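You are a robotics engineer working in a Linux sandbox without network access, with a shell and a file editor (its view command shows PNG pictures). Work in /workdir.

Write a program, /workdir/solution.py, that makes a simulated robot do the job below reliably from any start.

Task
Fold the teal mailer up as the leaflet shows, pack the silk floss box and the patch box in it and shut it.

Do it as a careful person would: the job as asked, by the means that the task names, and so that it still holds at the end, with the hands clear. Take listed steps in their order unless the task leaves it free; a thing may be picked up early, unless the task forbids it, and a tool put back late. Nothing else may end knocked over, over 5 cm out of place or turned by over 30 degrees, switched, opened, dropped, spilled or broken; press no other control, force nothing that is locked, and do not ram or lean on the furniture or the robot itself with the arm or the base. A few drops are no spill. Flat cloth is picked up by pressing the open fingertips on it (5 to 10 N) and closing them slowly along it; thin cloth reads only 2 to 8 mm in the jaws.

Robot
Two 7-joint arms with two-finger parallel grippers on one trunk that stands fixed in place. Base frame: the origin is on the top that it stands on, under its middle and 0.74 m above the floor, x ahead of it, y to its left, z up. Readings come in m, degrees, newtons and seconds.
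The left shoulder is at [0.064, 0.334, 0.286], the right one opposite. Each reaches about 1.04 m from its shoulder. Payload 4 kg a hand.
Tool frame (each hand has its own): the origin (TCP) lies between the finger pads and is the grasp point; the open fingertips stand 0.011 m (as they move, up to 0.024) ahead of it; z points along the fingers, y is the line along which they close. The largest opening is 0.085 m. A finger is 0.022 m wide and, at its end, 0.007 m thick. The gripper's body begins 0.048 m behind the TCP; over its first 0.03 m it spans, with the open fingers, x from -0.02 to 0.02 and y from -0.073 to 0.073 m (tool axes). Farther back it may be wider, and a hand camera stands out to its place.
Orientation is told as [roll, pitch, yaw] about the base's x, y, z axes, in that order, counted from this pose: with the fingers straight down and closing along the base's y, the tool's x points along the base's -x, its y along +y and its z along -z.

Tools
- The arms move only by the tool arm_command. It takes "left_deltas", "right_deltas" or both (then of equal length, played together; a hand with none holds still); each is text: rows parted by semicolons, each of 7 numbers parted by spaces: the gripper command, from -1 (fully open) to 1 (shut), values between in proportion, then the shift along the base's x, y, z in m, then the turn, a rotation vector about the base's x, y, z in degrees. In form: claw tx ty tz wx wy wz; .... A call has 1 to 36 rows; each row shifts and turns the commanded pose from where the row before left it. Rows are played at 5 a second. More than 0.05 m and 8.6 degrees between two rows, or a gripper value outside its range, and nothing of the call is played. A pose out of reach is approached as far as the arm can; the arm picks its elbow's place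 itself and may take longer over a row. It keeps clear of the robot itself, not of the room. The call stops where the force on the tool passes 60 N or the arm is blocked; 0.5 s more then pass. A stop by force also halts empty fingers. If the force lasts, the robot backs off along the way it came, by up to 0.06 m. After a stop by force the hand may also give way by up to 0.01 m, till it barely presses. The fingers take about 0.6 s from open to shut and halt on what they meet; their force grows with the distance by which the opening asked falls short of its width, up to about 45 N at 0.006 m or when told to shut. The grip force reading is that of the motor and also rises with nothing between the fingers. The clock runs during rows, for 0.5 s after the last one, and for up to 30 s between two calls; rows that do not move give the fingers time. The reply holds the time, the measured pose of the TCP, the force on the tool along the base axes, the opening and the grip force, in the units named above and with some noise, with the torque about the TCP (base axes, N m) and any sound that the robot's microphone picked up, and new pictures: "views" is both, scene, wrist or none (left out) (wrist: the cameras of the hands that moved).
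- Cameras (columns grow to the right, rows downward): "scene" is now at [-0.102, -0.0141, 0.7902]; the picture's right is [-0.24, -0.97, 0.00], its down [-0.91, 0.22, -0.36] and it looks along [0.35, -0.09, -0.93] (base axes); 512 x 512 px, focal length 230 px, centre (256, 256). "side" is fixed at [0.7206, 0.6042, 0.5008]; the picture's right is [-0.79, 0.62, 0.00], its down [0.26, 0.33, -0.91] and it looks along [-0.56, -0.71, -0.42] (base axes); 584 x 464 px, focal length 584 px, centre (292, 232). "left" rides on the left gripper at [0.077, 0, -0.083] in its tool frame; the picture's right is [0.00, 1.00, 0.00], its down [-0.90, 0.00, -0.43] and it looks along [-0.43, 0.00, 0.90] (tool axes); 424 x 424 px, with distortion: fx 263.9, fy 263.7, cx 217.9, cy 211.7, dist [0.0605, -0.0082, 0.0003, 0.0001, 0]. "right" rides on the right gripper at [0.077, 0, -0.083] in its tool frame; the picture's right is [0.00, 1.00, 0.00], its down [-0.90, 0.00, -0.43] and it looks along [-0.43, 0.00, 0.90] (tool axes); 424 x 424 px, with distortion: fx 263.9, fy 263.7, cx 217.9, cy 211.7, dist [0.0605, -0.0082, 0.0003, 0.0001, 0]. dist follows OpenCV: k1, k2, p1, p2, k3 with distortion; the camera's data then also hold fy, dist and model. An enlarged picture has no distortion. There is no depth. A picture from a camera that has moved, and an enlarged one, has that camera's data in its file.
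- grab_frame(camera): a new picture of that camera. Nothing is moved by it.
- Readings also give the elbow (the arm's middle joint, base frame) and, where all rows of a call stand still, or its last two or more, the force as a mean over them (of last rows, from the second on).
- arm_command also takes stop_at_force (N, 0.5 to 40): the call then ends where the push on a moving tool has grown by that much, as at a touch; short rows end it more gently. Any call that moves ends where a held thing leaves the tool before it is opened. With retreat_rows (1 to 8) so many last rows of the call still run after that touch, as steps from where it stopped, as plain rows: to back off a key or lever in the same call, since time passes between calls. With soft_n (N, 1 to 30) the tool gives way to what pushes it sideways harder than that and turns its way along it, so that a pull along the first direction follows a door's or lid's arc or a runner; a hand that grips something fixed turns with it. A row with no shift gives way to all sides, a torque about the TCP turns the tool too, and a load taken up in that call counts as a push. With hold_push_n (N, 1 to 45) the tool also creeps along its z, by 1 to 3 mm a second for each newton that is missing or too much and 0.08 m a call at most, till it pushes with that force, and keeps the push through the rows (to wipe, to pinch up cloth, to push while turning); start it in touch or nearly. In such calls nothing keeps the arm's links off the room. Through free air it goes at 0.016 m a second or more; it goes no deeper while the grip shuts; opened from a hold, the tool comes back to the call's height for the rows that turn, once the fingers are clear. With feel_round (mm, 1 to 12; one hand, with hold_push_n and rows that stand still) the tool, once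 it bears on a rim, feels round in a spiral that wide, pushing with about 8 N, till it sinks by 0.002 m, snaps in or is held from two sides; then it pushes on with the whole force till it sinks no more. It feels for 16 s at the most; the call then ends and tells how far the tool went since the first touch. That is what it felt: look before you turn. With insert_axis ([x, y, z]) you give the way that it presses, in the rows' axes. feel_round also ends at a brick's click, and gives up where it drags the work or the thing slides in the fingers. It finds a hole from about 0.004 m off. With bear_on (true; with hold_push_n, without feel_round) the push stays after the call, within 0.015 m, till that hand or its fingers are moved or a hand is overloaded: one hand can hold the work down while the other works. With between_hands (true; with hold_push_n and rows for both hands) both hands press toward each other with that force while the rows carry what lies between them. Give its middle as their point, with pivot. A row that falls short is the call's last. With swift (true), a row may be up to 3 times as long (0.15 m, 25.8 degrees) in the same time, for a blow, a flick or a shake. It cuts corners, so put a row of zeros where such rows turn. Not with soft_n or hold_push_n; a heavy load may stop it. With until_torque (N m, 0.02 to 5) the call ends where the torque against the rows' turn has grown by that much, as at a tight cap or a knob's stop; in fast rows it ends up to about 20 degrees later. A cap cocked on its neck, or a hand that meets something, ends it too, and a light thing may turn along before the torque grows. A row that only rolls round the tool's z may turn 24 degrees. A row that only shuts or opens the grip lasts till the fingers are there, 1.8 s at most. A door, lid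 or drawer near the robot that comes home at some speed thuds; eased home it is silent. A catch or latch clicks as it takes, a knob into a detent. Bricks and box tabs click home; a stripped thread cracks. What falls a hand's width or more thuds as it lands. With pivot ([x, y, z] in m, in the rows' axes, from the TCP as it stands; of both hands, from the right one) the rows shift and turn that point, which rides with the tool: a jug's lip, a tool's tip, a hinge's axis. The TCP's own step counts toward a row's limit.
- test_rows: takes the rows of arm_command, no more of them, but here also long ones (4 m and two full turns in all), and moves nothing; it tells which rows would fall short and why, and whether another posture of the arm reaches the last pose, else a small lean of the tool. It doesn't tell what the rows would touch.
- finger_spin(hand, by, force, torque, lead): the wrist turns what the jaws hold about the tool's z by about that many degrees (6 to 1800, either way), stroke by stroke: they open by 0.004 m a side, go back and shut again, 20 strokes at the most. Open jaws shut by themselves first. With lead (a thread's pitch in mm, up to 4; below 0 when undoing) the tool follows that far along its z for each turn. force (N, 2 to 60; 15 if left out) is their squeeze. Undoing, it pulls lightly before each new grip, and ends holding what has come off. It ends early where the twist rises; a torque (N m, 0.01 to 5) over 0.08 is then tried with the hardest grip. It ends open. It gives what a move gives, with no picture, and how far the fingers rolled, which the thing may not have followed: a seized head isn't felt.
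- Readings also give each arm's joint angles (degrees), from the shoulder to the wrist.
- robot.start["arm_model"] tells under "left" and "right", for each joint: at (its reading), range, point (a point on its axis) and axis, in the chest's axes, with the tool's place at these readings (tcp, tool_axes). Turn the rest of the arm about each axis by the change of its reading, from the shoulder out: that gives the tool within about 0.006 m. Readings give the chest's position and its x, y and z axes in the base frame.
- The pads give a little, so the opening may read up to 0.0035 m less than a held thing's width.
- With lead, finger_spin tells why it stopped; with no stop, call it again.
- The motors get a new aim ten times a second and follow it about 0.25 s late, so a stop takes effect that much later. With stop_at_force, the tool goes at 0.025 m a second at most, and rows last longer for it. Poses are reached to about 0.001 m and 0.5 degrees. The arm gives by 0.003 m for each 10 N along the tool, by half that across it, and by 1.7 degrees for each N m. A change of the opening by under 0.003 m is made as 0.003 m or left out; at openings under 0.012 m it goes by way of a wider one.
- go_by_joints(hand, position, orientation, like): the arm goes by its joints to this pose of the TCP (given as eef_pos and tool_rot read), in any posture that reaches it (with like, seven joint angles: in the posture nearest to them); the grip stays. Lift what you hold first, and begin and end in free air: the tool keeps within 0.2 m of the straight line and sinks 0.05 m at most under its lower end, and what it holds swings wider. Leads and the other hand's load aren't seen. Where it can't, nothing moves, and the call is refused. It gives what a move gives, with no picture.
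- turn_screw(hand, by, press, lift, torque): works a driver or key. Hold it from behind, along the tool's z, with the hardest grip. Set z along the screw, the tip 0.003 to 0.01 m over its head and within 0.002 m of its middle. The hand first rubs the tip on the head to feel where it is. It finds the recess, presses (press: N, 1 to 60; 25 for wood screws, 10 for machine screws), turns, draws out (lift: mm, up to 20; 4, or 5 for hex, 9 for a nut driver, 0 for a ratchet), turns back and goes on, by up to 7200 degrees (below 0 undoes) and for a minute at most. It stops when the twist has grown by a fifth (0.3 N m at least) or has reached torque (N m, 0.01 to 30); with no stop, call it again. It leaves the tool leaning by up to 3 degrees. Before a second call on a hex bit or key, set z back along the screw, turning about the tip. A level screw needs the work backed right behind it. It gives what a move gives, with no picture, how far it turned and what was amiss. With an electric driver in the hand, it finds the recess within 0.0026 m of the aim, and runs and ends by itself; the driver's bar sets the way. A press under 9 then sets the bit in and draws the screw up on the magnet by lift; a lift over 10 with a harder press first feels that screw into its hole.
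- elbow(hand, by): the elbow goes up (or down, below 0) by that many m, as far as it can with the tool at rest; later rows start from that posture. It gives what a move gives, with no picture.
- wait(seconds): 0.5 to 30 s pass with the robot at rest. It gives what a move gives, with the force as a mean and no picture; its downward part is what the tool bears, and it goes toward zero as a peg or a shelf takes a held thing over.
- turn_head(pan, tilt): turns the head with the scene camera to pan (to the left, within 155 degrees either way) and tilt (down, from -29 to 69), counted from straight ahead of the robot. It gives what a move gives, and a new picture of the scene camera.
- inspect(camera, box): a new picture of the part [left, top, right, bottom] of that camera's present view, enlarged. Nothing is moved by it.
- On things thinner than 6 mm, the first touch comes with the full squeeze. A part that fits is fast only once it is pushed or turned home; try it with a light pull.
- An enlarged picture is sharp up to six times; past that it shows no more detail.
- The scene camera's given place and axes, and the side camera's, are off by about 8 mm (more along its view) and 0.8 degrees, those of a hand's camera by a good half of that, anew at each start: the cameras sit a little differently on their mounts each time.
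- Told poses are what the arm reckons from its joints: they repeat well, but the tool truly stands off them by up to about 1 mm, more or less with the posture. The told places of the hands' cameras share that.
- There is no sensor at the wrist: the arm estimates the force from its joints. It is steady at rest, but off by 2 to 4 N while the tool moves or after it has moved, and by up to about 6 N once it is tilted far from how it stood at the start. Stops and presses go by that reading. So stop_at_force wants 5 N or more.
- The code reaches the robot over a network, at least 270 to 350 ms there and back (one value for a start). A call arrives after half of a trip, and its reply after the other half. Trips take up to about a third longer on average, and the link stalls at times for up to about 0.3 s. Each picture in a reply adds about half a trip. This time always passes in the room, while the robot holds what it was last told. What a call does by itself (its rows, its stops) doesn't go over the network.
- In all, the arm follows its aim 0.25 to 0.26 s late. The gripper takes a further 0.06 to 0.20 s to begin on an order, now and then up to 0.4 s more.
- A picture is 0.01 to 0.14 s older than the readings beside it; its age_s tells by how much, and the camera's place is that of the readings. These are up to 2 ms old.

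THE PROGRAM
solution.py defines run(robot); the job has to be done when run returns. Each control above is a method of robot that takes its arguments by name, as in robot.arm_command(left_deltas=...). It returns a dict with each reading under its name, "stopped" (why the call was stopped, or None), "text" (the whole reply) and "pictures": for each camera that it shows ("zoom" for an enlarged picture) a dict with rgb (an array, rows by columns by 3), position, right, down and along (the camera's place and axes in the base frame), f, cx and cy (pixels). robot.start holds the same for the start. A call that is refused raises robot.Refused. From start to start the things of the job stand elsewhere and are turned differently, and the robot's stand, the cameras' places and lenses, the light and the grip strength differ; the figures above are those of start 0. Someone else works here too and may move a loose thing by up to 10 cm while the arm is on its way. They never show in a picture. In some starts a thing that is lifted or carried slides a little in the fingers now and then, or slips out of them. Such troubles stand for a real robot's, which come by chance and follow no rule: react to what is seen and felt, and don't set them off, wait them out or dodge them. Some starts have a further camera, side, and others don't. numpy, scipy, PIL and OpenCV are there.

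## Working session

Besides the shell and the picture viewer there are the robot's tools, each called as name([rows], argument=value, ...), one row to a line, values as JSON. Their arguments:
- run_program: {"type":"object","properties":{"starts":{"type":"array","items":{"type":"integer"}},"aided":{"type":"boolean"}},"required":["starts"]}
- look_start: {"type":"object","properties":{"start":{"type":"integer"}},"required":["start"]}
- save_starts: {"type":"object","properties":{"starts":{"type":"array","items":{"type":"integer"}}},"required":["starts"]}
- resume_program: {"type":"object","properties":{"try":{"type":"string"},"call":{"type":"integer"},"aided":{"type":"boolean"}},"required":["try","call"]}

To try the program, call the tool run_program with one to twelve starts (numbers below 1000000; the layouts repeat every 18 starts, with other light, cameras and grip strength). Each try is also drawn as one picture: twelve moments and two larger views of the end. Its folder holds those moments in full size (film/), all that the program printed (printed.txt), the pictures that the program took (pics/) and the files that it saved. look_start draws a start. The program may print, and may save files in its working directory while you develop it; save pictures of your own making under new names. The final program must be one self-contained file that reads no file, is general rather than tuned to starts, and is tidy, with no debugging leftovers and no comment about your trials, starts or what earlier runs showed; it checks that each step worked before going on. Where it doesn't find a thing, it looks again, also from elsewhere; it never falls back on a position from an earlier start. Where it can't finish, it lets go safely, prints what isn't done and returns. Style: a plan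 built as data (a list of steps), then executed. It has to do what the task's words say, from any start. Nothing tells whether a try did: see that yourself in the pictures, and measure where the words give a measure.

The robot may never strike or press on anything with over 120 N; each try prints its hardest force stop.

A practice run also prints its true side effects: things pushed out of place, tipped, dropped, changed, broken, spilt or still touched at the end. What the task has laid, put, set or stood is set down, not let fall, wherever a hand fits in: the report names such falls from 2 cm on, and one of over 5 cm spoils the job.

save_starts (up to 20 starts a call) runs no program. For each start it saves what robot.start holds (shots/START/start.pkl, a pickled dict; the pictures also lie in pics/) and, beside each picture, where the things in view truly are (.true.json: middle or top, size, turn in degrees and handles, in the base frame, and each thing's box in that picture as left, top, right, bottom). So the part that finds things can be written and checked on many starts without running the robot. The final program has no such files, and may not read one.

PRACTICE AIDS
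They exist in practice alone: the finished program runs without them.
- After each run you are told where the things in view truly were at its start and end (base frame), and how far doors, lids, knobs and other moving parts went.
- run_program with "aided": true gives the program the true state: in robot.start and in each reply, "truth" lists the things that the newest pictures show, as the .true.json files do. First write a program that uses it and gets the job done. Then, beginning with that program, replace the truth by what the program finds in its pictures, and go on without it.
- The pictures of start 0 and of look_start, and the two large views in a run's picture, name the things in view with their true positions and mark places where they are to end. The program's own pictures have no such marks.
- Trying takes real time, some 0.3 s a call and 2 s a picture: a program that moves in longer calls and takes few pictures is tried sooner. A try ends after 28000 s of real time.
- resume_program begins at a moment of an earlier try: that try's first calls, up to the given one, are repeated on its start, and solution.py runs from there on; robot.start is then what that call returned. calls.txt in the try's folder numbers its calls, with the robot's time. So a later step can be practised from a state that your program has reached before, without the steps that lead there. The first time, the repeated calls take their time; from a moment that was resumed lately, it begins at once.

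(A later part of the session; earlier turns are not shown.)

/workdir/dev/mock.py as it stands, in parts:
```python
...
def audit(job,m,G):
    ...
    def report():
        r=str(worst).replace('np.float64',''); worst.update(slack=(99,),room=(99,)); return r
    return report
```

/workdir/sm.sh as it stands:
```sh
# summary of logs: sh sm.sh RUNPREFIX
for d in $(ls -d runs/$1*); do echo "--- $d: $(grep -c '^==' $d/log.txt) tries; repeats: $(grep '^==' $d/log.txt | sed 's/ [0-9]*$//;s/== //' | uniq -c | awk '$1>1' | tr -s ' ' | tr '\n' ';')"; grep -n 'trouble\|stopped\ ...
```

run_program(starts=[22,24,27,28,29,30,31,32,34,35], aided=true)

```text
start 22: the program ran to its end; ended at 1473 s after 598 calls; force stops 0; side effects: none; picture: runs/088_start22/film.png
truly, at the start (base frame, m): teal mailer middle [0.166, -0.089, 0.002], turned 97.0 degrees; silk floss box middle [0.177, -0.412, 0.008], turned -105.0 degrees; teal mailer inside top [0.162, -0.09, 0.003], turned 97.0 degrees; patch box middle [0.168, 0.343, 0.008], turned -126.0 degrees; teal mailer front wall middle [0.241, -0.08, 0.002], turned to 0.0 degrees (shut 90.0, open 0.0); teal mailer right front ear middle [0.227, 0.02, 0.002], turned to -0.0 degrees (shut 90.0, open 0.0); teal mailer left front ear middle [0.253, -0.179, 0.002], turned to -0.0 degrees (shut 90.0, open 0.0); teal mailer right outer wall middle [0.152, 0.022, 0.002], turned to -0.0 degrees (shut 90.0, open 0.0); teal mailer right wall top middle [0.148, 0.054, 0.002], turned to -0.0 degrees (shut 90.0, open 0.0); teal mailer right inner wall middle [0.144, 0.084, 0.002], turned to -0.0 degrees (shut 90.0, open 0.0); teal mailer left outer wall middle [0.18, -0.2, 0.002], turned to -0.0 degrees (shut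 90.0, open 0.0); teal mailer left wall top middle [0.184, -0.232, 0.002], turned to -0.0 degrees (shut 90.0, open 0.0); teal mailer back wall middle [0.091, -0.099, 0.002], turned to -0.0 degrees (shut 90.0, open 0.0); teal mailer right back ear middle [0.08, 0.001, 0.002], turned to 0.0 degrees (shut 90.0, open 0.0); teal mailer left inner wall middle [0.188, -0.263, 0.002], turned to -0.0 degrees (shut 90.0, open 0.0); teal mailer left back ear middle [0.105, -0.198, 0.002], turned to 0.0 degrees (shut 90.0, open 0.0)
truly, at the end (base frame, m): teal mailer middle [0.195, 0.058, 0.002], turned 63.0 degrees; silk floss box middle [0.193, 0.055, 0.011], turned -120.0 degrees; teal mailer inside top [0.191, 0.06, 0.003], turned 63.0 degrees; patch box middle [0.193, 0.058, 0.027], turned 62.0 degrees; teal mailer right wall top middle [0.231, 0.129, 0.058], turned to 94.6 degrees (shut 90.0, open 0.0); teal mailer right lid wing middle [0.225, 0.119, 0.036], turned to 100.9 degrees (shut 90.0, open 0.0); teal mailer right outer wall middle [0.233, 0.132, 0.03], turned to 89.5 degrees (shut 90.0, open 0.0); teal mailer right inner wall middle [0.23, 0.126, 0.03], turned to 84.7 degrees (shut 90.0, open 0.0); teal mailer right front ear middle [0.256, 0.116, 0.029], turned to 89.4 degrees (shut 90.0, open 0.0); teal mailer right back ear middle [0.208, 0.141, 0.028], turned to 89.4 degrees (shut 90.0, open 0.0); teal mailer lid middle [0.194, 0.058, 0.056], turned to 91.5 degrees (shut 90.0, open 0.0); teal mailer front wall middle [0.237, 0.036, 0.03], turned to 89.2 degrees (shut 90.0, open 0.0); teal mailer tuck flap middle [0.234, 0.037, 0.029], turned to 88.0 degrees (shut 90.0, open 0.0); teal mailer back wall middle [0.153, 0.08, 0.03], turned to 91.2 degrees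 (shut 90.0, open 0.0); teal mailer left wall top middle [0.158, -0.013, 0.058], turned to 94.4 degrees (shut 90.0, open 0.0); teal mailer left front ear middle [0.182, -0.026, 0.029], turned to 89.4 degrees (shut 90.0, open 0.0)
truly, parts that move: teal mailer front wall turns from 90 (shut) to 0 (open) degrees: 0 at the start, 0 to 150.6 on the way, 89.2 at the end; teal mailer right front ear turns from 90 (shut) to 0 (open) degrees: -0 at the start, -48.4 to 170.7 on the way, 89.4 at the end; teal mailer left front ear turns from 90 (shut) to 0 (open) degrees: -0 at the start, -44.2 to 161.4 on the way, 89.4 at the end; teal mailer right outer wall turns from 90 (shut) to 0 (open) degrees: -0 at the start, -0.1 to 90.6 on the way, 89.5 at the end; teal mailer right wall top turns from 90 (shut) to 0 (open) degrees: -0 at the start, -0 to 95 on the way, 94.6 at the end; teal mailer right inner wall turns from 90 (shut) to 0 (open) degrees: -0 at the start, -0.8 to 110.9 on the way, 84.7 at the end; teal mailer left outer wall turns from 90 (shut) to 0 (open) degrees: -0 at the start, -5.4 to 90.5 on the way, 89.5 at the end; teal mailer left wall top turns from 90 (shut) to 0 (open) degrees: -0 at the start, -0 to 94.8 on the way, 94.4 at the end

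start 24: the program ran to its end; ended at 1520 s after 588 calls; force stops 0; side effects: none; picture: runs/088_start24/film.png
truly, at the start (base frame, m): teal mailer middle [0.176, 0.178, 0.002], turned 132.0 degrees; silk floss box middle [0.121, -0.128, 0.008], turned -51.0 degrees; teal mailer inside top [0.173, 0.175, 0.003], turned 132.0 degrees; patch box middle [0.21, 0.39, 0.008], turned -179.0 degrees; teal mailer left inner wall middle [0.294, 0.049, 0.002], turned to -0.0 degrees (shut 90.0, open 0.0); teal mailer left wall top middle [0.273, 0.072, 0.002], turned to -0.0 degrees (shut 90.0, open 0.0); teal mailer left outer wall middle [0.251, 0.095, 0.002], turned to -0.0 degrees (shut 90.0, open 0.0); teal mailer left front ear middle [0.298, 0.154, 0.002], turned to -0.0 degrees (shut 90.0, open 0.0); teal mailer left back ear middle [0.189, 0.054, 0.002], turned to 0.0 degrees (shut 90.0, open 0.0); teal mailer left lid wing middle [0.127, 0.008, 0.002], turned to 0.0 degrees (shut 90.0, open 0.0); teal mailer front wall middle [0.232, 0.229, 0.002], turned to 0.0 degrees (shut 90.0, open 0.0); teal mailer back wall middle [0.12, 0.127, 0.002], turned to -0.0 degrees (shut 90.0, open 0.0); teal mailer lid middle [0.065, 0.076, 0.002], turned to -0.0 degrees (shut 90.0, open 0.0)
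truly, at the end (base frame, m): teal mailer middle [0.191, 0.058, 0.002], turned 64.0 degrees; silk floss box middle [0.193, 0.059, 0.011], turned 61.0 degrees; teal mailer inside top [0.187, 0.06, 0.003], turned 64.0 degrees; patch box middle [0.19, 0.057, 0.027], turned -116.0 degrees; teal mailer right wall top middle [0.226, 0.13, 0.058], turned to 94.0 degrees (shut 90.0, open 0.0); teal mailer right lid wing middle [0.22, 0.12, 0.036], turned to 101.0 degrees (shut 90.0, open 0.0); teal mailer right outer wall middle [0.228, 0.133, 0.03], turned to 89.5 degrees (shut 90.0, open 0.0); teal mailer right inner wall middle [0.225, 0.126, 0.03], turned to 85.3 degrees (shut 90.0, open 0.0); teal mailer right front ear middle [0.251, 0.118, 0.029], turned to 89.4 degrees (shut 90.0, open 0.0); teal mailer right back ear middle [0.203, 0.141, 0.028], turned to 89.4 degrees (shut 90.0, open 0.0); teal mailer lid middle [0.191, 0.058, 0.056], turned to 91.5 degrees (shut 90.0, open 0.0); teal mailer front wall middle [0.234, 0.037, 0.03], turned to 89.1 degrees (shut 90.0, open 0.0); teal mailer tuck flap middle [0.231, 0.038, 0.029], turned to 88.0 degrees (shut 90.0, open 0.0); teal mailer back wall middle [0.149, 0.079, 0.03], turned to 91.3 degrees (shut 90.0, open 0.0); teal mailer left wall top middle [0.155, -0.014, 0.058], turned to 94.3 degrees (shut 90.0, open 0.0); teal mailer left front ear middle [0.18, -0.026, 0.029], turned to 89.4 degrees (shut 90.0, open 0.0)
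truly, parts that move: teal mailer left inner wall turns from 90 (shut) to 0 (open) degrees: -0 at the start, -0 to 109.4 on the way, 85 at the end; teal mailer left wall top turns from 90 (shut) to 0 (open) degrees: -0 at the start, -0.1 to 94.7 on the way, 94.3 at the end; teal mailer left outer wall turns from 90 (shut) to 0 (open) degrees: -0 at the start, -7.5 to 90.5 on the way, 89.5 at the end; teal mailer left front ear turns from 90 (shut) to 0 (open) degrees: -0 at the start, -42 to 163.3 on the way, 89.4 at the end; teal mailer left back ear turns from 90 (shut) to 0 (open) degrees: 0 at the start, -25.6 to 163.2 on the way, 89.4 at the end; teal mailer left lid wing turns from 90 (shut) to 0 (open) degrees: 0 at the start, 0 to 172 on the way, 100.9 at the end; teal mailer front wall turns from 90 (shut) to 0 (open) degrees: 0 at the start, 0 to 150 on the way, 89.1 at the end; teal mailer back wall turns from 90 (shut) to 0 (open) degrees: -0 at the start, -0 to 147 on the way, 91.3 at the end

start 27: the program ran to its end; ended at 1526 s after 587 calls; force stops 0; side effects: none; picture: runs/088_start27/film.png
truly, at the start (base frame, m): teal mailer middle [0.107, 0.148, 0.002], turned -175.0 degrees; silk floss box middle [0.166, -0.272, 0.008], turned -117.0 degrees; teal mailer inside top [0.107, 0.144, 0.003], turned -175.0 degrees; patch box middle [0.184, 0.39, 0.008], turned -107.0 degrees; teal mailer left inner wall middle [0.281, 0.162, 0.002], turned to -0.0 degrees (shut 90.0, open 0.0); teal mailer left back ear middle [0.213, 0.082, 0.002], turned to 0.0 degrees (shut 90.0, open 0.0); teal mailer left lid wing middle [0.211, 0.006, 0.002], turned to 0.0 degrees (shut 90.0, open 0.0); teal mailer left wall top middle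 [0.25, 0.159, 0.002], turned to -0.0 degrees (shut 90.0, open 0.0); teal mailer left outer wall middle [0.219, 0.157, 0.002], turned to -0.0 degrees (shut 90.0, open 0.0); teal mailer left front ear middle [0.201, 0.23, 0.002], turned to -0.0 degrees (shut 90.0, open 0.0); teal mailer lid middle [0.119, -0.002, 0.002], turned to -0.0 degrees (shut 90.0, open 0.0); teal mailer back wall middle [0.113, 0.072, 0.002], turned to -0.0 degrees (shut 90.0, open 0.0); teal mailer tuck flap middle [0.125, -0.072, 0.002], turned to -0.0 degrees (shut 90.0, open 0.0)
truly, at the end (base frame, m): teal mailer middle [0.191, 0.061, 0.002], turned 64.0 degrees; silk floss box middle [0.192, 0.062, 0.011], turned -119.0 degrees; teal mailer inside top [0.188, 0.063, 0.003], turned 64.0 degrees; patch box middle [0.188, 0.062, 0.027], turned -117.0 degrees; teal mailer right wall top middle [0.226, 0.134, 0.058], turned to 94.3 degrees (shut 90.0, open 0.0); teal mailer right lid wing middle [0.22, 0.123, 0.036], turned to 101.0 degrees (shut 90.0, open 0.0); teal mailer right outer wall middle [0.228, 0.137, 0.03], turned to 89.5 degrees (shut 90.0, open 0.0); teal mailer right inner wall middle [0.225, 0.13, 0.03], turned to 85.0 degrees (shut 90.0, open 0.0); teal mailer right front ear middle [0.251, 0.122, 0.029], turned to 89.4 degrees (shut 90.0, open 0.0); teal mailer lid middle [0.191, 0.062, 0.056], turned to 91.5 degrees (shut 90.0, open 0.0); teal mailer right back ear middle [0.203, 0.145, 0.028], turned to 89.4 degrees (shut 90.0, open 0.0); teal mailer front wall middle [0.234, 0.04, 0.03], turned to 89.3 degrees (shut 90.0, open 0.0); teal mailer tuck flap middle [0.232, 0.042, 0.029], turned to 88.0 degrees (shut 90.0, open 0.0); teal mailer back wall middle [0.149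, 0.082, 0.03], turned to 91.1 degrees (shut 90.0, open 0.0); teal mailer left wall top middle [0.156, -0.011, 0.058], turned to 94.5 degrees (shut 90.0, open 0.0); teal mailer left front ear middle [0.181, -0.022, 0.029], turned to 89.4 degrees (shut 90.0, open 0.0)
truly, parts that move: teal mailer left inner wall turns from 90 (shut) to 0 (open) degrees: -0 at the start, -0 to 109.1 on the way, 84.8 at the end; teal mailer left back ear turns from 90 (shut) to 0 (open) degrees: 0 at the start, -27.8 to 163 on the way, 89.4 at the end; teal mailer left lid wing turns from 90 (shut) to 0 (open) degrees: 0 at the start, 0 to 172 on the way, 101 at the end; teal mailer left wall top turns from 90 (shut) to 0 (open) degrees: -0 at the start, -0 to 94.8 on the way, 94.5 at the end; teal mailer left outer wall turns from 90 (shut) to 0 (open) degrees: -0 at the start, -4.2 to 90.6 on the way, 89.5 at the end; teal mailer left front ear turns from 90 (shut) to 0 (open) degrees: -0 at the start, -41.4 to 170.5 on the way, 89.4 at the end; teal mailer lid turns from 90 (shut) to 0 (open) degrees: -0 at the start, -71.4 to 91.5 on the way, 91.5 at the end; teal mailer back wall turns from 90 (shut) to 0 (open) degrees: -0 at the start, -0.1 to 148.1 on the way, 91.1 at the end

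start 28: the program ran to its end; ended at 122 s after 50 calls; force stops 0; side effects: none; picture: runs/088_start28/film.png
truly, at the start (base frame, m): teal mailer middle [0.195, -0.258, 0.002], turned 112.0 degrees; silk floss box middle [0.138, -0.595, 0.008], turned 169.0 degrees; teal mailer inside top [0.191, -0.259, 0.003], turned 112.0 degrees; patch box middle [0.246, -0.01, 0.008], turned 79.0 degrees
truly, at the end (base frame, m): teal mailer middle [0.195, -0.258, 0.002], turned 112.0 degrees; silk floss box middle [0.138, -0.595, 0.008], turned 169.0 degrees; teal mailer inside top [0.191, -0.259, 0.003], turned 112.0 degrees; patch box middle [0.246, -0.01, 0.008], turned 79.0 degrees; teal mailer front wall middle [0.265, -0.229, 0.002], turned to 0.0 degrees (shut 90.0, open 0.0); teal mailer right front ear middle [0.225, -0.136, 0.002], turned to -0.0 degrees (shut 90.0, open 0.0); teal mailer right outer wall middle [0.152, -0.154, 0.002], turned to -0.0 degrees (shut 90.0, open 0.0); teal mailer left front ear middle [0.302, -0.322, 0.002], turned to -0.0 degrees (shut 90.0, open 0.0); teal mailer right wall top middle [0.14, -0.125, 0.002], turned to -0.0 degrees (shut 90.0, open 0.0); teal mailer right inner wall middle [0.128, -0.096, 0.002], turned to -0.0 degrees (shut 90.0, open 0.0); teal mailer back wall middle [0.124, -0.287, 0.002], turned to -0.0 degrees (shut 90.0, open 0.0); teal mailer left outer wall middle [0.237, -0.361, 0.002], turned to -0.0 degrees (shut 90.0, open 0.0); teal mailer right back ear middle [0.088, -0.193, 0.002], turned to 0.0 degrees (shut 90.0, open 0.0); teal mailer left wall top middle [0.249, -0.391, 0.002], turned to -0.0 degrees (shut 90.0, open 0.0); teal mailer left back ear middle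 [0.164, -0.379, 0.002], turned to 0.0 degrees (shut 90.0, open 0.0); teal mailer left inner wall middle [0.261, -0.419, 0.002], turned to -0.0 degrees (shut 90.0, open 0.0)
truly, parts that move: teal mailer right front ear turns from 90 (shut) to 0 (open) degrees: -0 at the start, -0 to -0 on the way, -0 at the end; teal mailer right inner wall turns from 90 (shut) to 0 (open) degrees: -0 at the start, -0 to -0 on the way, -0 at the end; teal mailer right wall top turns from 90 (shut) to 0 (open) degrees: -0 at the start, -0 to -0 on the way, -0 at the end; teal mailer front wall turns from 90 (shut) to 0 (open) degrees: 0 at the start, 0 to 0 on the way, 0 at the end; teal mailer right outer wall turns from 90 (shut) to 0 (open) degrees: -0 at the start, -0 to -0 on the way, -0 at the end; teal mailer right back ear turns from 90 (shut) to 0 (open) degrees: 0 at the start, 0 to 0 on the way, 0 at the end; teal mailer left front ear turns from 90 (shut) to 0 (open) degrees: -0 at the start, -0 to -0 on the way, -0 at the end; teal mailer left inner wall turns from 90 (shut) to 0 (open) degrees: -0 at the start, -0 to -0 on the way, -0 at the end

start 29: the program ran to its end; ended at 1517 s after 581 calls; force stops 0; side effects: none; picture: runs/088_start29/film.png
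truly, at the start (base frame, m): teal mailer middle [0.154, 0.148, 0.002], turned 73.0 degrees; silk floss box middle [0.248, -0.195, 0.008], turned -2.0 degrees; teal mailer inside top [0.15, 0.149, 0.003], turned 73.0 degrees; patch box middle [0.047, 0.554, 0.008], turned 35.0 degrees; teal mailer front wall middle [0.226, 0.126, 0.002], turned to 0.0 degrees (shut 90.0, open 0.0); teal mailer left front ear middle [0.196, 0.031, 0.002], turned to -0.0 degrees (shut 90.0, open 0.0); teal mailer right front ear middle [0.254, 0.223, 0.002], turned to -0.0 degrees (shut 90.0, open 0.0); teal mailer left outer wall middle [0.121, 0.041, 0.002], turned to -0.0 degrees (shut 90.0, open 0.0); teal mailer left wall top middle [0.112, 0.011, 0.002], turned to -0.0 degrees (shut 90.0, open 0.0); teal mailer right outer wall middle [0.187, 0.255, 0.002], turned to -0.0 degrees (shut 90.0, open 0.0); teal mailer left inner wall middle [0.103, -0.019, 0.002], turned to -0.0 degrees (shut 90.0, open 0.0); teal mailer right wall top middle [0.196, 0.286, 0.002], turned to -0.0 degrees (shut 90.0, open 0.0); teal mailer right inner wall middle [0.205, 0.316, 0.002], turned to -0.0 degrees (shut 90.0, open 0.0); teal mailer back wall middle [0.081, 0.17, 0.002], turned to -0.0 degrees (shut 90.0, open 0.0); teal mailer left back ear middle [0.053, 0.074, 0.002], turned to 0.0 degrees (shut 90.0, open 0.0); teal mailer right back ear middle [0.112, 0.266, 0.002], turned to 0.0 degrees (shut 90.0, open 0.0)
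truly, at the end (base frame, m): teal mailer middle [0.195, -0.061, 0.002], turned 117.0 degrees; silk floss box middle [0.197, -0.063, 0.011], turned -62.0 degrees; teal mailer inside top [0.191, -0.063, 0.003], turned 117.0 degrees; patch box middle [0.195, -0.063, 0.027], turned -63.0 degrees; teal mailer left wall top middle [0.231, -0.133, 0.058], turned to 94.3 degrees (shut 90.0, open 0.0); teal mailer left lid wing middle [0.224, -0.123, 0.036], turned to 101.0 degrees (shut 90.0, open 0.0); teal mailer left outer wall middle [0.232, -0.136, 0.03], turned to 89.5 degrees (shut 90.0, open 0.0); teal mailer left inner wall middle [0.229, -0.129, 0.03], turned to 85.0 degrees (shut 90.0, open 0.0); teal mailer left front ear middle [0.255, -0.12, 0.029], turned to 89.4 degrees (shut 90.0, open 0.0); teal mailer lid middle [0.195, -0.061, 0.056], turned to 91.5 degrees (shut 90.0, open 0.0); teal mailer left back ear middle [0.207, -0.145, 0.028], turned to 89.4 degrees (shut 90.0, open 0.0); teal mailer front wall middle [0.238, -0.04, 0.03], turned to 89.2 degrees (shut 90.0, open 0.0); teal mailer tuck flap middle [0.235, -0.041, 0.029], turned to 88.0 degrees (shut 90.0, open 0.0); teal mailer back wall middle [0.153, -0.082, 0.03], turned to 91.2 degrees (shut 90.0, open 0.0); teal mailer right wall top middle [0.159, 0.01, 0.058], turned to 94.2 degrees (shut 90.0, open 0.0); teal mailer right front ear middle [0.183, 0.023, 0.029], turned to 89.4 degrees (shut 90.0, open 0.0)
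truly, parts that move: teal mailer front wall turns from 90 (shut) to 0 (open) degrees: 0 at the start, 0 to 150.2 on the way, 89.2 at the end; teal mailer left front ear turns from 90 (shut) to 0 (open) degrees: -0 at the start, -42.7 to 172 on the way, 89.4 at the end; teal mailer right front ear turns from 90 (shut) to 0 (open) degrees: -0 at the start, -42.7 to 166 on the way, 89.4 at the end; teal mailer left outer wall turns from 90 (shut) to 0 (open) degrees: -0 at the start, -0.1 to 90.9 on the way, 89.5 at the end; teal mailer left wall top turns from 90 (shut) to 0 (open) degrees: -0 at the start, -0 to 94.7 on the way, 94.3 at the end; teal mailer right outer wall turns from 90 (shut) to 0 (open) degrees: -0 at the start, -5.2 to 90.5 on the way, 89.5 at the end; teal mailer left inner wall turns from 90 (shut) to 0 (open) degrees: -0 at the start, -0 to 109.4 on the way, 85 at the end; teal mailer right wall top turns from 90 (shut) to 0 (open) degrees: -0 at the start, -0 to 94.6 on the way, 94.2 at the end

start 30: the program ran to its end; ended at 705 s after 299 calls; force stops 0; side effects: none; picture: runs/088_start30/film.png
truly, at the start (base frame, m): teal mailer middle [0.161, -0.068, 0.002], turned -121.0 degrees; silk floss box middle [0.189, 0.223, 0.008], turned -108.0 degrees; teal mailer inside top [0.164, -0.07, 0.003], turned -121.0 degrees; patch box middle [0.171, -0.306, 0.008], turned -159.0 degrees; carded pouch middle [0.531, -0.582, 0.026], turned -87.0 degrees; ribbon reel middle [0.59, -0.455, 0.531], turned -91.0 degrees; mailer leaflet middle [0.521, -0.097, 0.133], turned -93.0 degrees; ribbon reel middle [0.59, 0.098, 0.531], turned -85.0 degrees; carded pouch middle [0.531, -0.581, 0.009], turned -91.0 degrees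; ribbon reel middle [0.59, -0.079, 0.531], turned -90.0 degrees; teal mailer left lid wing middle [0.337, -0.065, 0.002], turned to 0.0 degrees (shut 90.0, open 0.0); teal mailer left back ear middle [0.276, -0.02, 0.002], turned to 0.0 degrees (shut 90.0, open 0.0); ribbon reel middle [0.59, -0.271, 0.531], turned -96.0 degrees; teal mailer left inner wall middle [0.25, 0.082, 0.002], turned to -0.0 degrees (shut 90.0, open 0.0); teal mailer left wall top middle [0.234, 0.056, 0.002], turned to -0.0 degrees (shut 90.0, open 0.0); teal mailer left outer wall middle [0.218, 0.028, 0.002], turned to -0.0 degrees (shut 90.0, open 0.0)
truly, at the end (base frame, m): teal mailer middle [0.162, 0.123, 0.002], turned -145.0 degrees; silk floss box middle [0.179, -0.558, 0.008], turned -108.0 degrees; teal mailer inside top [0.165, 0.119, 0.003], turned -145.0 degrees; patch box middle [0.181, 0.48, 0.008], turned -161.0 degrees; teal mailer left outer wall middle [0.255, 0.186, 0.002], turned to 0.0 degrees (shut 90.0, open 0.0); teal mailer left wall top middle [0.281, 0.204, 0.002], turned to 0.0 degrees (shut 90.0, open 0.0); teal mailer left inner wall middle [0.306, 0.222, 0.002], turned to 0.0 degrees (shut 90.0, open 0.0); teal mailer left back ear middle [0.287, 0.118, 0.002], turned to 0.3 degrees (shut 90.0, open 0.0); teal mailer left front ear middle [0.203, 0.241, 0.002], turned to 0.0 degrees (shut 90.0, open 0.0); teal mailer tuck flap middle [0.288, -0.059, 0.002], turned to 0.4 degrees (shut 90.0, open 0.0); teal mailer back wall middle [0.206, 0.06, 0.002], turned to -0.0 degrees (shut 90.0, open 0.0); teal mailer front wall middle [0.12, 0.185, 0.002], turned to 0.0 degrees (shut 90.0, open 0.0); teal mailer left lid wing middle [0.324, 0.051, 0.002], turned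 to 0.2 degrees (shut 90.0, open 0.0); mailer leaflet middle [0.521, -0.097, 0.133], turned -93.0 degrees; teal mailer right lid wing middle [0.171, -0.054, 0.002], turned to 0.0 degrees (shut 90.0, open 0.0); teal mailer lid middle [0.248, -0.001, 0.002], turned to 0.0 degrees (shut 90.0, open 0.0)
truly, parts that move: teal mailer left lid wing turns from 90 (shut) to 0 (open) degrees: 0 at the start, 0 to 0.2 on the way, 0.2 at the end; teal mailer left back ear turns from 90 (shut) to 0 (open) degrees: 0 at the start, 0 to 0.3 on the way, 0.3 at the end; teal mailer left inner wall turns from 90 (shut) to 0 (open) degrees: -0 at the start, -0 to -0 on the way, 0 at the end; teal mailer left wall top turns from 90 (shut) to 0 (open) degrees: -0 at the start, -0 to -0 on the way, 0 at the end; teal mailer left outer wall turns from 90 (shut) to 0 (open) degrees: -0 at the start, -0 to -0 on the way, 0 at the end; teal mailer back wall turns from 90 (shut) to 0 (open) degrees: -0 at the start, -0 to -0 on the way, -0 at the end; teal mailer lid turns from 90 (shut) to 0 (open) degrees: -0 at the start, -0 to 0.1 on the way, 0 at the end; teal mailer left front ear turns from 90 (shut) to 0 (open) degrees: -0 at the start, -0 to 0.1 on the way, 0 at the end

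start 31: the program ran to its end; ended at 1379 s after 553 calls; force stops 0; side effects: none; picture: runs/088_start31/film.png
truly, at the start (base frame, m): teal mailer middle [0.154, 0.119, 0.002], turned 139.0 degrees; silk floss box middle [0.139, -0.146, 0.008], turned -159.0 degrees; teal mailer inside top [0.151, 0.116, 0.003], turned 139.0 degrees; patch box middle [0.197, 0.439, 0.008], turned -103.0 degrees; teal mailer left inner wall middle [0.285, 0.003, 0.002], turned to -0.0 degrees (shut 90.0, open 0.0); teal mailer left wall top middle [0.261, 0.024, 0.002], turned to -0.0 degrees (shut 90.0, open 0.0); teal mailer left front ear middle [0.278, 0.108, 0.002], turned to -0.0 degrees (shut 90.0, open 0.0); teal mailer left outer wall middle [0.238, 0.045, 0.002], turned to -0.0 degrees (shut 90.0, open 0.0); teal mailer left back ear middle [0.179, -0.003, 0.002], turned to 0.0 degrees (shut 90.0, open 0.0); teal mailer front wall middle [0.204, 0.176, 0.002], turned to 0.0 degrees (shut 90.0, open 0.0); teal mailer left lid wing middle [0.123, -0.055, 0.002], turned to 0.0 degrees (shut 90.0, open 0.0); teal mailer back wall middle [0.103, 0.062, 0.002], turned to -0.0 degrees (shut 90.0, open 0.0); teal mailer right front ear middle [0.128, 0.241, 0.002], turned to -0.0 degrees (shut 90.0, open 0.0); teal mailer lid middle [0.054, 0.006, 0.002], turned to -0.0 degrees (shut 90.0, open 0.0); teal mailer right outer wall middle [0.07, 0.193, 0.002], turned to -0.0 degrees (shut 90.0, open 0.0); teal mailer right back ear middle [0.029, 0.13, 0.002], turned to 0.0 degrees (shut 90.0, open 0.0)
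truly, at the end (base frame, m): teal mailer middle [0.192, 0.061, 0.002], turned 62.0 degrees; silk floss box middle [0.193, 0.061, 0.011], turned -119.0 degrees; teal mailer inside top [0.188, 0.063, 0.003], turned 62.0 degrees; patch box middle [0.192, 0.064, 0.027], turned -118.0 degrees; teal mailer right wall top middle [0.229, 0.132, 0.058], turned to 94.5 degrees (shut 90.0, open 0.0); teal mailer right lid wing middle [0.222, 0.122, 0.036], turned to 100.9 degrees (shut 90.0, open 0.0); teal mailer right outer wall middle [0.231, 0.135, 0.03], turned to 89.5 degrees (shut 90.0, open 0.0); teal mailer right inner wall middle [0.227, 0.128, 0.03], turned to 84.7 degrees (shut 90.0, open 0.0); teal mailer right front ear middle [0.253, 0.119, 0.029], turned to 89.4 degrees (shut 90.0, open 0.0); teal mailer right back ear middle [0.206, 0.144, 0.028], turned to 89.4 degrees (shut 90.0, open 0.0); teal mailer lid middle [0.192, 0.061, 0.056], turned to 91.5 degrees (shut 90.0, open 0.0); teal mailer front wall middle [0.234, 0.039, 0.03], turned to 89.2 degrees (shut 90.0, open 0.0); teal mailer tuck flap middle [0.232, 0.04, 0.029], turned to 88.0 degrees (shut 90.0, open 0.0); teal mailer back wall middle [0.15, 0.082, 0.03], turned to 91.2 degrees (shut 90.0, open 0.0); teal mailer left wall top middle [0.155, -0.01, 0.058], turned to 94.2 degrees (shut 90.0, open 0.0); teal mailer left front ear middle [0.179, -0.023, 0.029], turned to 89.4 degrees (shut 90.0, open 0.0)
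truly, parts that move: teal mailer left inner wall turns from 90 (shut) to 0 (open) degrees: -0 at the start, -0.1 to 109 on the way, 85.1 at the end; teal mailer left wall top turns from 90 (shut) to 0 (open) degrees: -0 at the start, -0 to 94.9 on the way, 94.2 at the end; teal mailer left front ear turns from 90 (shut) to 0 (open) degrees: -0 at the start, -46.5 to 164.6 on the way, 89.4 at the end; teal mailer left outer wall turns from 90 (shut) to 0 (open) degrees: -0 at the start, -6 to 90.5 on the way, 89.5 at the end; teal mailer left back ear turns from 90 (shut) to 0 (open) degrees: 0 at the start, -23.3 to 161.5 on the way, 89.4 at the end; teal mailer front wall turns from 90 (shut) to 0 (open) degrees: 0 at the start, 0 to 151.2 on the way, 89.2 at the end; teal mailer left lid wing turns from 90 (shut) to 0 (open) degrees: 0 at the start, 0 to 172 on the way, 100.9 at the end; teal mailer back wall turns from 90 (shut) to 0 (open) degrees: -0 at the start, -0.1 to 146.2 on the way, 91.2 at the end

start 32: the program ran to its end; ended at 1722 s after 688 calls; force stops 0; side effects: none; picture: runs/088_start32/film.png
truly, at the start (base frame, m): teal mailer middle [0.204, 0.042, 0.002], turned -176.0 degrees; silk floss box middle [0.192, 0.253, 0.008], turned -159.0 degrees; teal mailer inside top [0.204, 0.038, 0.003], turned -176.0 degrees; patch box middle [0.035, -0.21, 0.008], turned -172.0 degrees; mailer leaflet middle [0.511, -0.187, 0.133], turned -88.0 degrees; bead pot middle [0.573, 0.29, 0.031], turned -83.0 degrees; sequin pot middle [0.568, 0.41, 0.031], turned -104.0 degrees; teal mailer left lid wing middle [0.306, -0.102, 0.002], turned to 0.0 degrees (shut 90.0, open 0.0); teal mailer left back ear middle [0.309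, -0.026, 0.002], turned to 0.0 degrees (shut 90.0, open 0.0); ribbon reel middle [0.59, 0.279, 0.531], turned -91.0 degrees; teal mailer left inner wall middle [0.379, 0.053, 0.002], turned to -0.0 degrees (shut 90.0, open 0.0); teal mailer left wall top middle [0.348, 0.051, 0.002], turned to -0.0 degrees (shut 90.0, open 0.0); ribbon reel middle [0.59, -0.079, 0.531], turned -90.0 degrees; teal mailer left outer wall middle [0.316, 0.049, 0.002], turned to -0.0 degrees (shut 90.0, open 0.0); teal mailer lid middle [0.213, -0.108, 0.002], turned to -0.0 degrees (shut 90.0, open 0.0); teal mailer left front ear middle [0.3, 0.122, 0.002], turned to -0.0 degrees (shut 90.0, open 0.0)
truly, at the end (base frame, m): teal mailer middle [0.193, 0.059, 0.002], turned 61.0 degrees; silk floss box middle [0.194, 0.058, 0.011], turned 60.0 degrees; teal mailer inside top [0.19, 0.06, 0.003], turned 61.0 degrees; patch box middle [0.192, 0.058, 0.027], turned 61.0 degrees; teal mailer right wall top middle [0.232, 0.129, 0.058], turned to 94.4 degrees (shut 90.0, open 0.0); teal mailer right lid wing middle [0.225, 0.119, 0.036], turned to 101.0 degrees (shut 90.0, open 0.0); teal mailer right outer wall middle [0.234, 0.132, 0.03], turned to 89.5 degrees (shut 90.0, open 0.0); teal mailer right inner wall middle [0.23, 0.125, 0.03], turned to 84.9 degrees (shut 90.0, open 0.0); teal mailer right front ear middle [0.256, 0.115, 0.029], turned to 89.4 degrees (shut 90.0, open 0.0); teal mailer right back ear middle [0.209, 0.141, 0.028], turned to 89.4 degrees (shut 90.0, open 0.0); teal mailer lid middle [0.193, 0.059, 0.056], turned to 91.5 degrees (shut 90.0, open 0.0); teal mailer back wall middle [0.152, 0.081, 0.03], turned to 91.2 degrees (shut 90.0, open 0.0); teal mailer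 front wall middle [0.235, 0.035, 0.03], turned to 89.2 degrees (shut 90.0, open 0.0); teal mailer tuck flap middle [0.233, 0.037, 0.029], turned to 88.0 degrees (shut 90.0, open 0.0); mailer leaflet middle [0.511, -0.187, 0.133], turned -88.0 degrees; teal mailer left wall top middle [0.154, -0.012, 0.058], turned to 94.4 degrees (shut 90.0, open 0.0)
truly, parts that move: teal mailer left lid wing turns from 90 (shut) to 0 (open) degrees: 0 at the start, 0 to 172 on the way, 101 at the end; teal mailer left back ear turns from 90 (shut) to 0 (open) degrees: 0 at the start, -27.5 to 163.6 on the way, 89.4 at the end; teal mailer left inner wall turns from 90 (shut) to 0 (open) degrees: -0 at the start, -0 to 108.8 on the way, 84.9 at the end; teal mailer left wall top turns from 90 (shut) to 0 (open) degrees: -0 at the start, -0 to 94.8 on the way, 94.4 at the end; teal mailer left outer wall turns from 90 (shut) to 0 (open) degrees: -0 at the start, -8.3 to 90.5 on the way, 89.5 at the end; teal mailer lid turns from 90 (shut) to 0 (open) degrees: -0 at the start, -72.7 to 91.5 on the way, 91.5 at the end; teal mailer left front ear turns from 90 (shut) to 0 (open) degrees: -0 at the start, -44.3 to 162.4 on the way, 89.4 at the end; teal mailer tuck flap turns from 90 (shut) to 0 (open) degrees: -0 at the start, -0 to 114.2 on the way, 88 at the end

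start 34: the program ran to its end; ended at 1507 s after 591 calls; force stops 0; side effects: none; picture: runs/088_start34/film.png
truly, at the start (base frame, m): teal mailer middle [0.129, 0.148, 0.002], turned 144.0 degrees; silk floss box middle [0.131, -0.163, 0.008], turned 113.0 degrees; teal mailer inside top [0.126, 0.145, 0.003], turned 144.0 degrees; patch box middle [0.204, 0.369, 0.008], turned -79.0 degrees; teal mailer left inner wall middle [0.27, 0.045, 0.002], turned to -0.0 degrees (shut 90.0, open 0.0); teal mailer left wall top middle [0.245, 0.063, 0.002], turned to -0.0 degrees (shut 90.0, open 0.0); teal mailer left outer wall middle [0.219, 0.082, 0.002], turned to -0.0 degrees (shut 90.0, open 0.0); teal mailer left front ear middle [0.254, 0.149, 0.002], turned to -0.0 degrees (shut 90.0, open 0.0); teal mailer left back ear middle [0.166, 0.029, 0.002], turned to 0.0 degrees (shut 90.0, open 0.0); teal mailer left lid wing middle [0.115, -0.028, 0.002], turned to 0.0 degrees (shut 90.0, open 0.0); teal mailer front wall middle [0.173, 0.209, 0.002], turned to 0.0 degrees (shut 90.0, open 0.0); teal mailer back wall middle [0.084, 0.087, 0.002], turned to -0.0 degrees (shut 90.0, open 0.0)
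truly, at the end (base frame, m): teal mailer middle [0.192, 0.061, 0.002], turned 62.0 degrees; silk floss box middle [0.193, 0.061, 0.011], turned 61.0 degrees; teal mailer inside top [0.189, 0.063, 0.003], turned 62.0 degrees; patch box middle [0.19, 0.059, 0.027], turned 62.0 degrees; teal mailer right wall top middle [0.229, 0.132, 0.058], turned to 94.3 degrees (shut 90.0, open 0.0); teal mailer right lid wing middle [0.222, 0.122, 0.036], turned to 101.0 degrees (shut 90.0, open 0.0); teal mailer right outer wall middle [0.231, 0.135, 0.03], turned to 89.5 degrees (shut 90.0, open 0.0); teal mailer right inner wall middle [0.228, 0.129, 0.03], turned to 85.0 degrees (shut 90.0, open 0.0); teal mailer right front ear middle [0.254, 0.119, 0.029], turned to 89.4 degrees (shut 90.0, open 0.0); teal mailer right back ear middle [0.206, 0.144, 0.028], turned to 89.4 degrees (shut 90.0, open 0.0); teal mailer lid middle [0.192, 0.061, 0.056], turned to 91.5 degrees (shut 90.0, open 0.0); teal mailer front wall middle [0.235, 0.039, 0.03], turned to 89.2 degrees (shut 90.0, open 0.0); teal mailer tuck flap middle [0.232, 0.04, 0.029], turned to 88.0 degrees (shut 90.0, open 0.0); teal mailer back wall middle [0.151, 0.083, 0.03], turned to 91.3 degrees (shut 90.0, open 0.0); teal mailer left wall top middle [0.155, -0.01, 0.058], turned to 94.5 degrees (shut 90.0, open 0.0); teal mailer left front ear middle [0.179, -0.023, 0.029], turned to 89.4 degrees (shut 90.0, open 0.0)
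truly, parts that move: teal mailer left inner wall turns from 90 (shut) to 0 (open) degrees: -0 at the start, -0.8 to 108.9 on the way, 84.8 at the end; teal mailer left wall top turns from 90 (shut) to 0 (open) degrees: -0 at the start, -0.1 to 94.8 on the way, 94.5 at the end; teal mailer left outer wall turns from 90 (shut) to 0 (open) degrees: -0 at the start, -5.1 to 90.5 on the way, 89.5 at the end; teal mailer left front ear turns from 90 (shut) to 0 (open) degrees: -0 at the start, -44.9 to 163.4 on the way, 89.4 at the end; teal mailer left back ear turns from 90 (shut) to 0 (open) degrees: 0 at the start, -25.9 to 165.7 on the way, 89.4 at the end; teal mailer left lid wing turns from 90 (shut) to 0 (open) degrees: 0 at the start, 0 to 172 on the way, 100.9 at the end; teal mailer front wall turns from 90 (shut) to 0 (open) degrees: 0 at the start, 0 to 150.8 on the way, 89.2 at the end; teal mailer back wall turns from 90 (shut) to 0 (open) degrees: -0 at the start, -0.1 to 147.1 on the way, 91.3 at the end

start 35: the program ran to its end; ended at 1495 s after 588 calls; force stops 0; side effects: none; picture: runs/088_start35/film.png
truly, at the start (base frame, m): teal mailer middle [0.073, -0.18, 0.002], turned -93.0 degrees; silk floss box middle [0.26, 0.014, 0.008], turned 13.0 degrees; teal mailer inside top [0.077, -0.181, 0.003], turned -93.0 degrees; patch box middle [0.196, -0.396, 0.008], turned 70.0 degrees; mailer leaflet middle [0.521, -0.078, 0.133], turned -89.0 degrees; teal mailer left lid wing middle [0.228, -0.095, 0.002], turned to 0.0 degrees (shut 90.0, open 0.0); teal mailer tuck flap middle [0.294, -0.191, 0.002], turned to -0.0 degrees (shut 90.0, open 0.0); ribbon reel middle [0.59, -0.555, 0.531], turned -91.0 degrees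; teal mailer lid middle [0.223, -0.187, 0.002], turned to -0.0 degrees (shut 90.0, open 0.0); ribbon reel middle [0.59, -0.725, 0.531], turned -86.0 degrees; teal mailer left back ear middle [0.152, -0.084, 0.002], turned to 0.0 degrees (shut 90.0, open 0.0); teal mailer back wall middle [0.149, -0.184, 0.002], turned to -0.0 degrees (shut 90.0, open 0.0); ribbon reel middle [0.59, -0.371, 0.531], turned -96.0 degrees; teal mailer right lid wing middle [0.219, -0.28, 0.002], turned to 0.0 degrees (shut 90.0, open 0.0); carded pouch middle [0.531, -0.682, 0.026], turned -87.0 degrees; ribbon reel middle [0.59, -0.002, 0.531], turned -85.0 degrees
truly, at the end (base frame, m): teal mailer middle [0.188, -0.056, 0.002], turned 121.0 degrees; silk floss box middle [0.187, -0.053, 0.011], turned -61.0 degrees; teal mailer inside top [0.185, -0.058, 0.003], turned 121.0 degrees; patch box middle [0.186, -0.053, 0.027], turned 120.0 degrees; teal mailer left wall top middle [0.23, -0.124, 0.058], turned to 94.4 degrees (shut 90.0, open 0.0); teal mailer left lid wing middle [0.222, -0.115, 0.036], turned to 101.0 degrees (shut 90.0, open 0.0); teal mailer left outer wall middle [0.231, -0.127, 0.03], turned to 89.5 degrees (shut 90.0, open 0.0); teal mailer left inner wall middle [0.228, -0.121, 0.03], turned to 84.9 degrees (shut 90.0, open 0.0); teal mailer left front ear middle [0.253, -0.11, 0.029], turned to 89.4 degrees (shut 90.0, open 0.0); teal mailer left back ear middle [0.207, -0.138, 0.028], turned to 89.4 degrees (shut 90.0, open 0.0); teal mailer lid middle [0.188, -0.056, 0.056], turned to 91.5 degrees (shut 90.0, open 0.0); teal mailer back wall middle [0.148, -0.08, 0.03], turned to 91.2 degrees (shut 90.0, open 0.0); teal mailer tuck flap middle [0.227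, -0.032, 0.029], turned to 88.0 degrees (shut 90.0, open 0.0); teal mailer front wall middle [0.229, -0.031, 0.03], turned to 89.3 degrees (shut 90.0, open 0.0); teal mailer right wall top middle [0.147, 0.013, 0.058], turned to 94.3 degrees (shut 90.0, open 0.0); teal mailer right front ear middle [0.171, 0.027, 0.029], turned to 89.4 degrees (shut 90.0, open 0.0)
truly, parts that move: teal mailer left lid wing turns from 90 (shut) to 0 (open) degrees: 0 at the start, 0 to 172 on the way, 101 at the end; teal mailer tuck flap turns from 90 (shut) to 0 (open) degrees: -0 at the start, -0 to 113.3 on the way, 88 at the end; teal mailer lid turns from 90 (shut) to 0 (open) degrees: -0 at the start, -69.9 to 91.5 on the way, 91.5 at the end; teal mailer left back ear turns from 90 (shut) to 0 (open) degrees: 0 at the start, -27 to 163.3 on the way, 89.4 at the end; teal mailer back wall turns from 90 (shut) to 0 (open) degrees: -0 at the start, -0.1 to 147.4 on the way, 91.2 at the end; teal mailer right lid wing turns from 90 (shut) to 0 (open) degrees: 0 at the start, 0 to 172 on the way, 100.8 at the end; teal mailer left wall top turns from 90 (shut) to 0 (open) degrees: -0 at the start, -0 to 95.1 on the way, 94.4 at the end; teal mailer left outer wall turns from 90 (shut) to 0 (open) degrees: -0 at the start, -0.1 to 90.5 on the way, 89.5 at the end
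```

```bash
cd /workdir; sh sm.sh 088 170 14 | grep -v "heard: click\|^[0-9]*:PLACE 0" | sed 's/np.float64//g;s/array//g'; grep -v "ELBOW\|RAISED\|UNTWIST" runs/088_start28/log.txt | cut -c1-220 | head -40
```

```text
--- runs/088_start22: 32 tries; repeats:  6 slide the blank within reach of both hands; 3 fold a front ear in; 2 fold a wing of the lid in;
22:   fits patch box []
--- runs/088_start24: 32 tries; repeats:  6 slide the blank within reach of both hands; 2 fold a front ear in; 2 fold a wing of the lid in; 2 pack the patch box;
26:   fits silk floss box [(([0.178, 0.582]), (0.82))]
--- runs/088_start27: 32 tries; repeats:  6 slide the blank within reach of both hands; 2 fold a front ear in; 2 fold a wing of the lid in; 2 pack the patch box;
--- runs/088_start28: 6 tries; repeats:  6 clear the patch box out of the way;
7:   fits silk floss box [(([ 0.136, -0.595]), (0.77))]
9:   fits silk floss box [(([ 0.143, -0.595]), (0.92)), (([ 0.143, -0.595]), (0.92))]
11:   fits patch box [(([ 0.247, -0.01 ]), (0.78)), (([ 0.246, -0.012]), (0.79))]
13:   fits patch box [(([ 0.245, -0.009]), (0.92)), (([ 0.245, -0.01 ]), (0.92))]
17:trouble with the step 'clear the patch box out of the way': no hand can move the patch box
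20:trouble with the step 'clear the patch box out of the way': no hand can move the patch box
23:trouble with the step 'clear the patch box out of the way': no hand can move the patch box
26:trouble with the step 'clear the patch box out of the way': no hand can move the patch box
29:trouble with the step 'clear the patch box out of the way': no hand can move the patch box
32:trouble with the step 'clear the patch box out of the way': no hand can move the patch box
34:stopped: it did not work in 6 tries; not done: clear the patch box out of the way, slide the blank within reach of both hands, lift the tuck flap, swing the lid up, cr
--- runs/088_start29: 31 tries; repeats:  6 slide the blank within reach of both hands; 2 fold a front ear in; 2 fold a wing of the lid in;
22:   fits silk floss box [(([0.178, 0.588]), (0.75))]
24:   fits silk floss box [(([0.17, 0.57]), (0.83))]
--- runs/088_start30: 26 tries; repeats:  24 slide the blank within reach of both hands;
8:   fits silk floss box [(([0.191, 0.223]), (0.99)), (([0.191, 0.222]), (0.99))]
24:   fits patch box []
31:PLACE 12 [ 0.1616 -0.0682] -120 (([ 0.1608, -0.0736]), -120, 'err [-0.2 -5.6] 0.7 ')
108:stopped: it did not work in 24 tries; not done: slide the blank within reach of both hands, lift the tuck flap, swing the lid up, crease the back wall, lift the front
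--- runs/088_start31: 29 tries; repeats:  3 slide the blank within reach of both hands; 2 fold a front ear in; 2 fold a wing of the lid in; 2 pack the patch box;
17:   ! 37 ['stopped in row 16 (right hand): the held thing left the tool; the commanded pose is now the measured one']
18:trouble with the step 'clear the silk floss box out of the way': the right hand was stopped: stopped in row 16 (right hand): the held thing left the tool; the commande
19:   fits silk floss box []
21:   fits silk floss box [(([ 0.191, -0.473]), (0.96)), (([ 0.192, -0.473]), (0.96))]
--- runs/088_start32: 43 tries; repeats:  17 slide the blank within reach of both hands; 2 fold a front ear in; 2 fold a wing of the lid in;
15:   fits patch box [(([ 0.035, -0.211]), (0.8))]
--- runs/088_start34: 33 tries; repeats:  7 slide the blank within reach of both hands; 2 fold a front ear in; 2 fold a wing of the lid in; 2 pack the patch box;
8:   fits silk floss box [(([ 0.132, -0.161]), (0.99)), (([ 0.132, -0.16 ]), (0.99))]
20:   fits silk floss box []
176:trouble with the step 'pack the patch box': the patch box is not in the hand
--- runs/088_start35: 32 tries; repeats:  5 slide the blank within reach of both hands; 2 fold a front ear in; 2 fold a wing of the lid in; 3 pack the patch box;
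174:   ! 530 ['stopped in row 11 (right hand): the held thing left the tool; the commanded pose is now the measured one']
175:trouble with the step 'pack the patch box': the right hand was stopped: stopped in row 11 (right hand): the held thing left the tool; the commanded pose is now the me
176:   fits patch box []
183:   ! 547 ['heard: thud', 'stopped in row 8 (left hand): the held thing left the tool; the commanded pose is now the measured one']
184:trouble with the step 'pack the patch box': the left hand was stopped: stopped in row 8 (left hand): the held thing left the tool; the commanded pose is now the measu
PLACE 0 [ 0.1895 -0.2618] 110 (array([ 0.1888, -0.2566]), 113, 'err [-6.2  1.4] 1.0 ')
cal 7 err [0.5 1.3] 0.5  [ 2.3  -8.4  12.2  -0.14  0.02 -0.83] [ 1.6   3.1   7.5   0.07 -0.37  0.45] [-4.2   6.1  -4.2   0.27 -0.16  0.03]
   fits silk floss box [(array([ 0.136, -0.595]), np.float64(0.77))]
   box 2 s 3 None
   fits silk floss box [(array([ 0.143, -0.595]), np.float64(0.92)), (array([ 0.143, -0.595]), np.float64(0.92))]
   box 3 s 3 (array([ 0.143, -0.595,  0.008]), (array([5.1, 0. , 0. ]), np.float64(-5.9), 0))
   fits patch box [(array([ 0.247, -0.01 ]), np.float64(0.78)), (array([ 0.246, -0.012]), np.float64(0.79))]
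   box 4 p 3 None
   fits patch box [(array([ 0.245, -0.009]), np.float64(0.92)), (array([ 0.245, -0.01 ]), np.float64(0.92))]
   box 5 p 3 (array([ 0.245, -0.009,  0.008]), (array([-0.9,  0.6,  0. ]), np.float64(0.1), 0))
[32 68s] surveyed:  | [ 0.195 -0.257] 112 err [0.5 1.3] 0.5  
== clear the patch box out of the way 32
trouble with the step 'clear the patch box out of the way': no hand can move the patch box
[35 68s] done:  | [ 0.195 -0.256] 113 err [0.3 1.8] 0.5  
== clear the patch box out of the way 35
trouble with the step 'clear the patch box out of the way': no hand can move the patch box
[38 68s] done:  | [ 0.195 -0.256] 113 err [0.3 1.8] 0.5  
== clear the patch box out of the way 38
trouble with the step 'clear the patch box out of the way': no hand can move the patch box
[41 68s] done:  | [ 0.195 -0.256] 113 err [0.3 1.8] 0.5  
== clear the patch box out of the way 41
trouble with the step 'clear the patch box out of the way': no hand can move the patch box
[44 68s] done:  | [ 0.195 -0.256] 113 err [0.3 1.8] 0.5  
== clear the patch box out of the way 44
trouble with the step 'clear the patch box out of the way': no hand can move the patch box
[47 68s] done:  | [ 0.195 -0.256] 113 err [0.3 1.8] 0.5  
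== clear the patch box out of the way 47
trouble with the step 'clear the patch box out of the way': no hand can move the patch box
[50 68s] done:  | [ 0.195 -0.256] 113 err [0.3 1.8] 0.5  
stopped: it did not work in 6 tries; not done: clear the patch box out of the way, slide the blank within reach of both hands, lift the tuck flap, swing the lid up, crease the back wall, lift the front wall, crease the f
```

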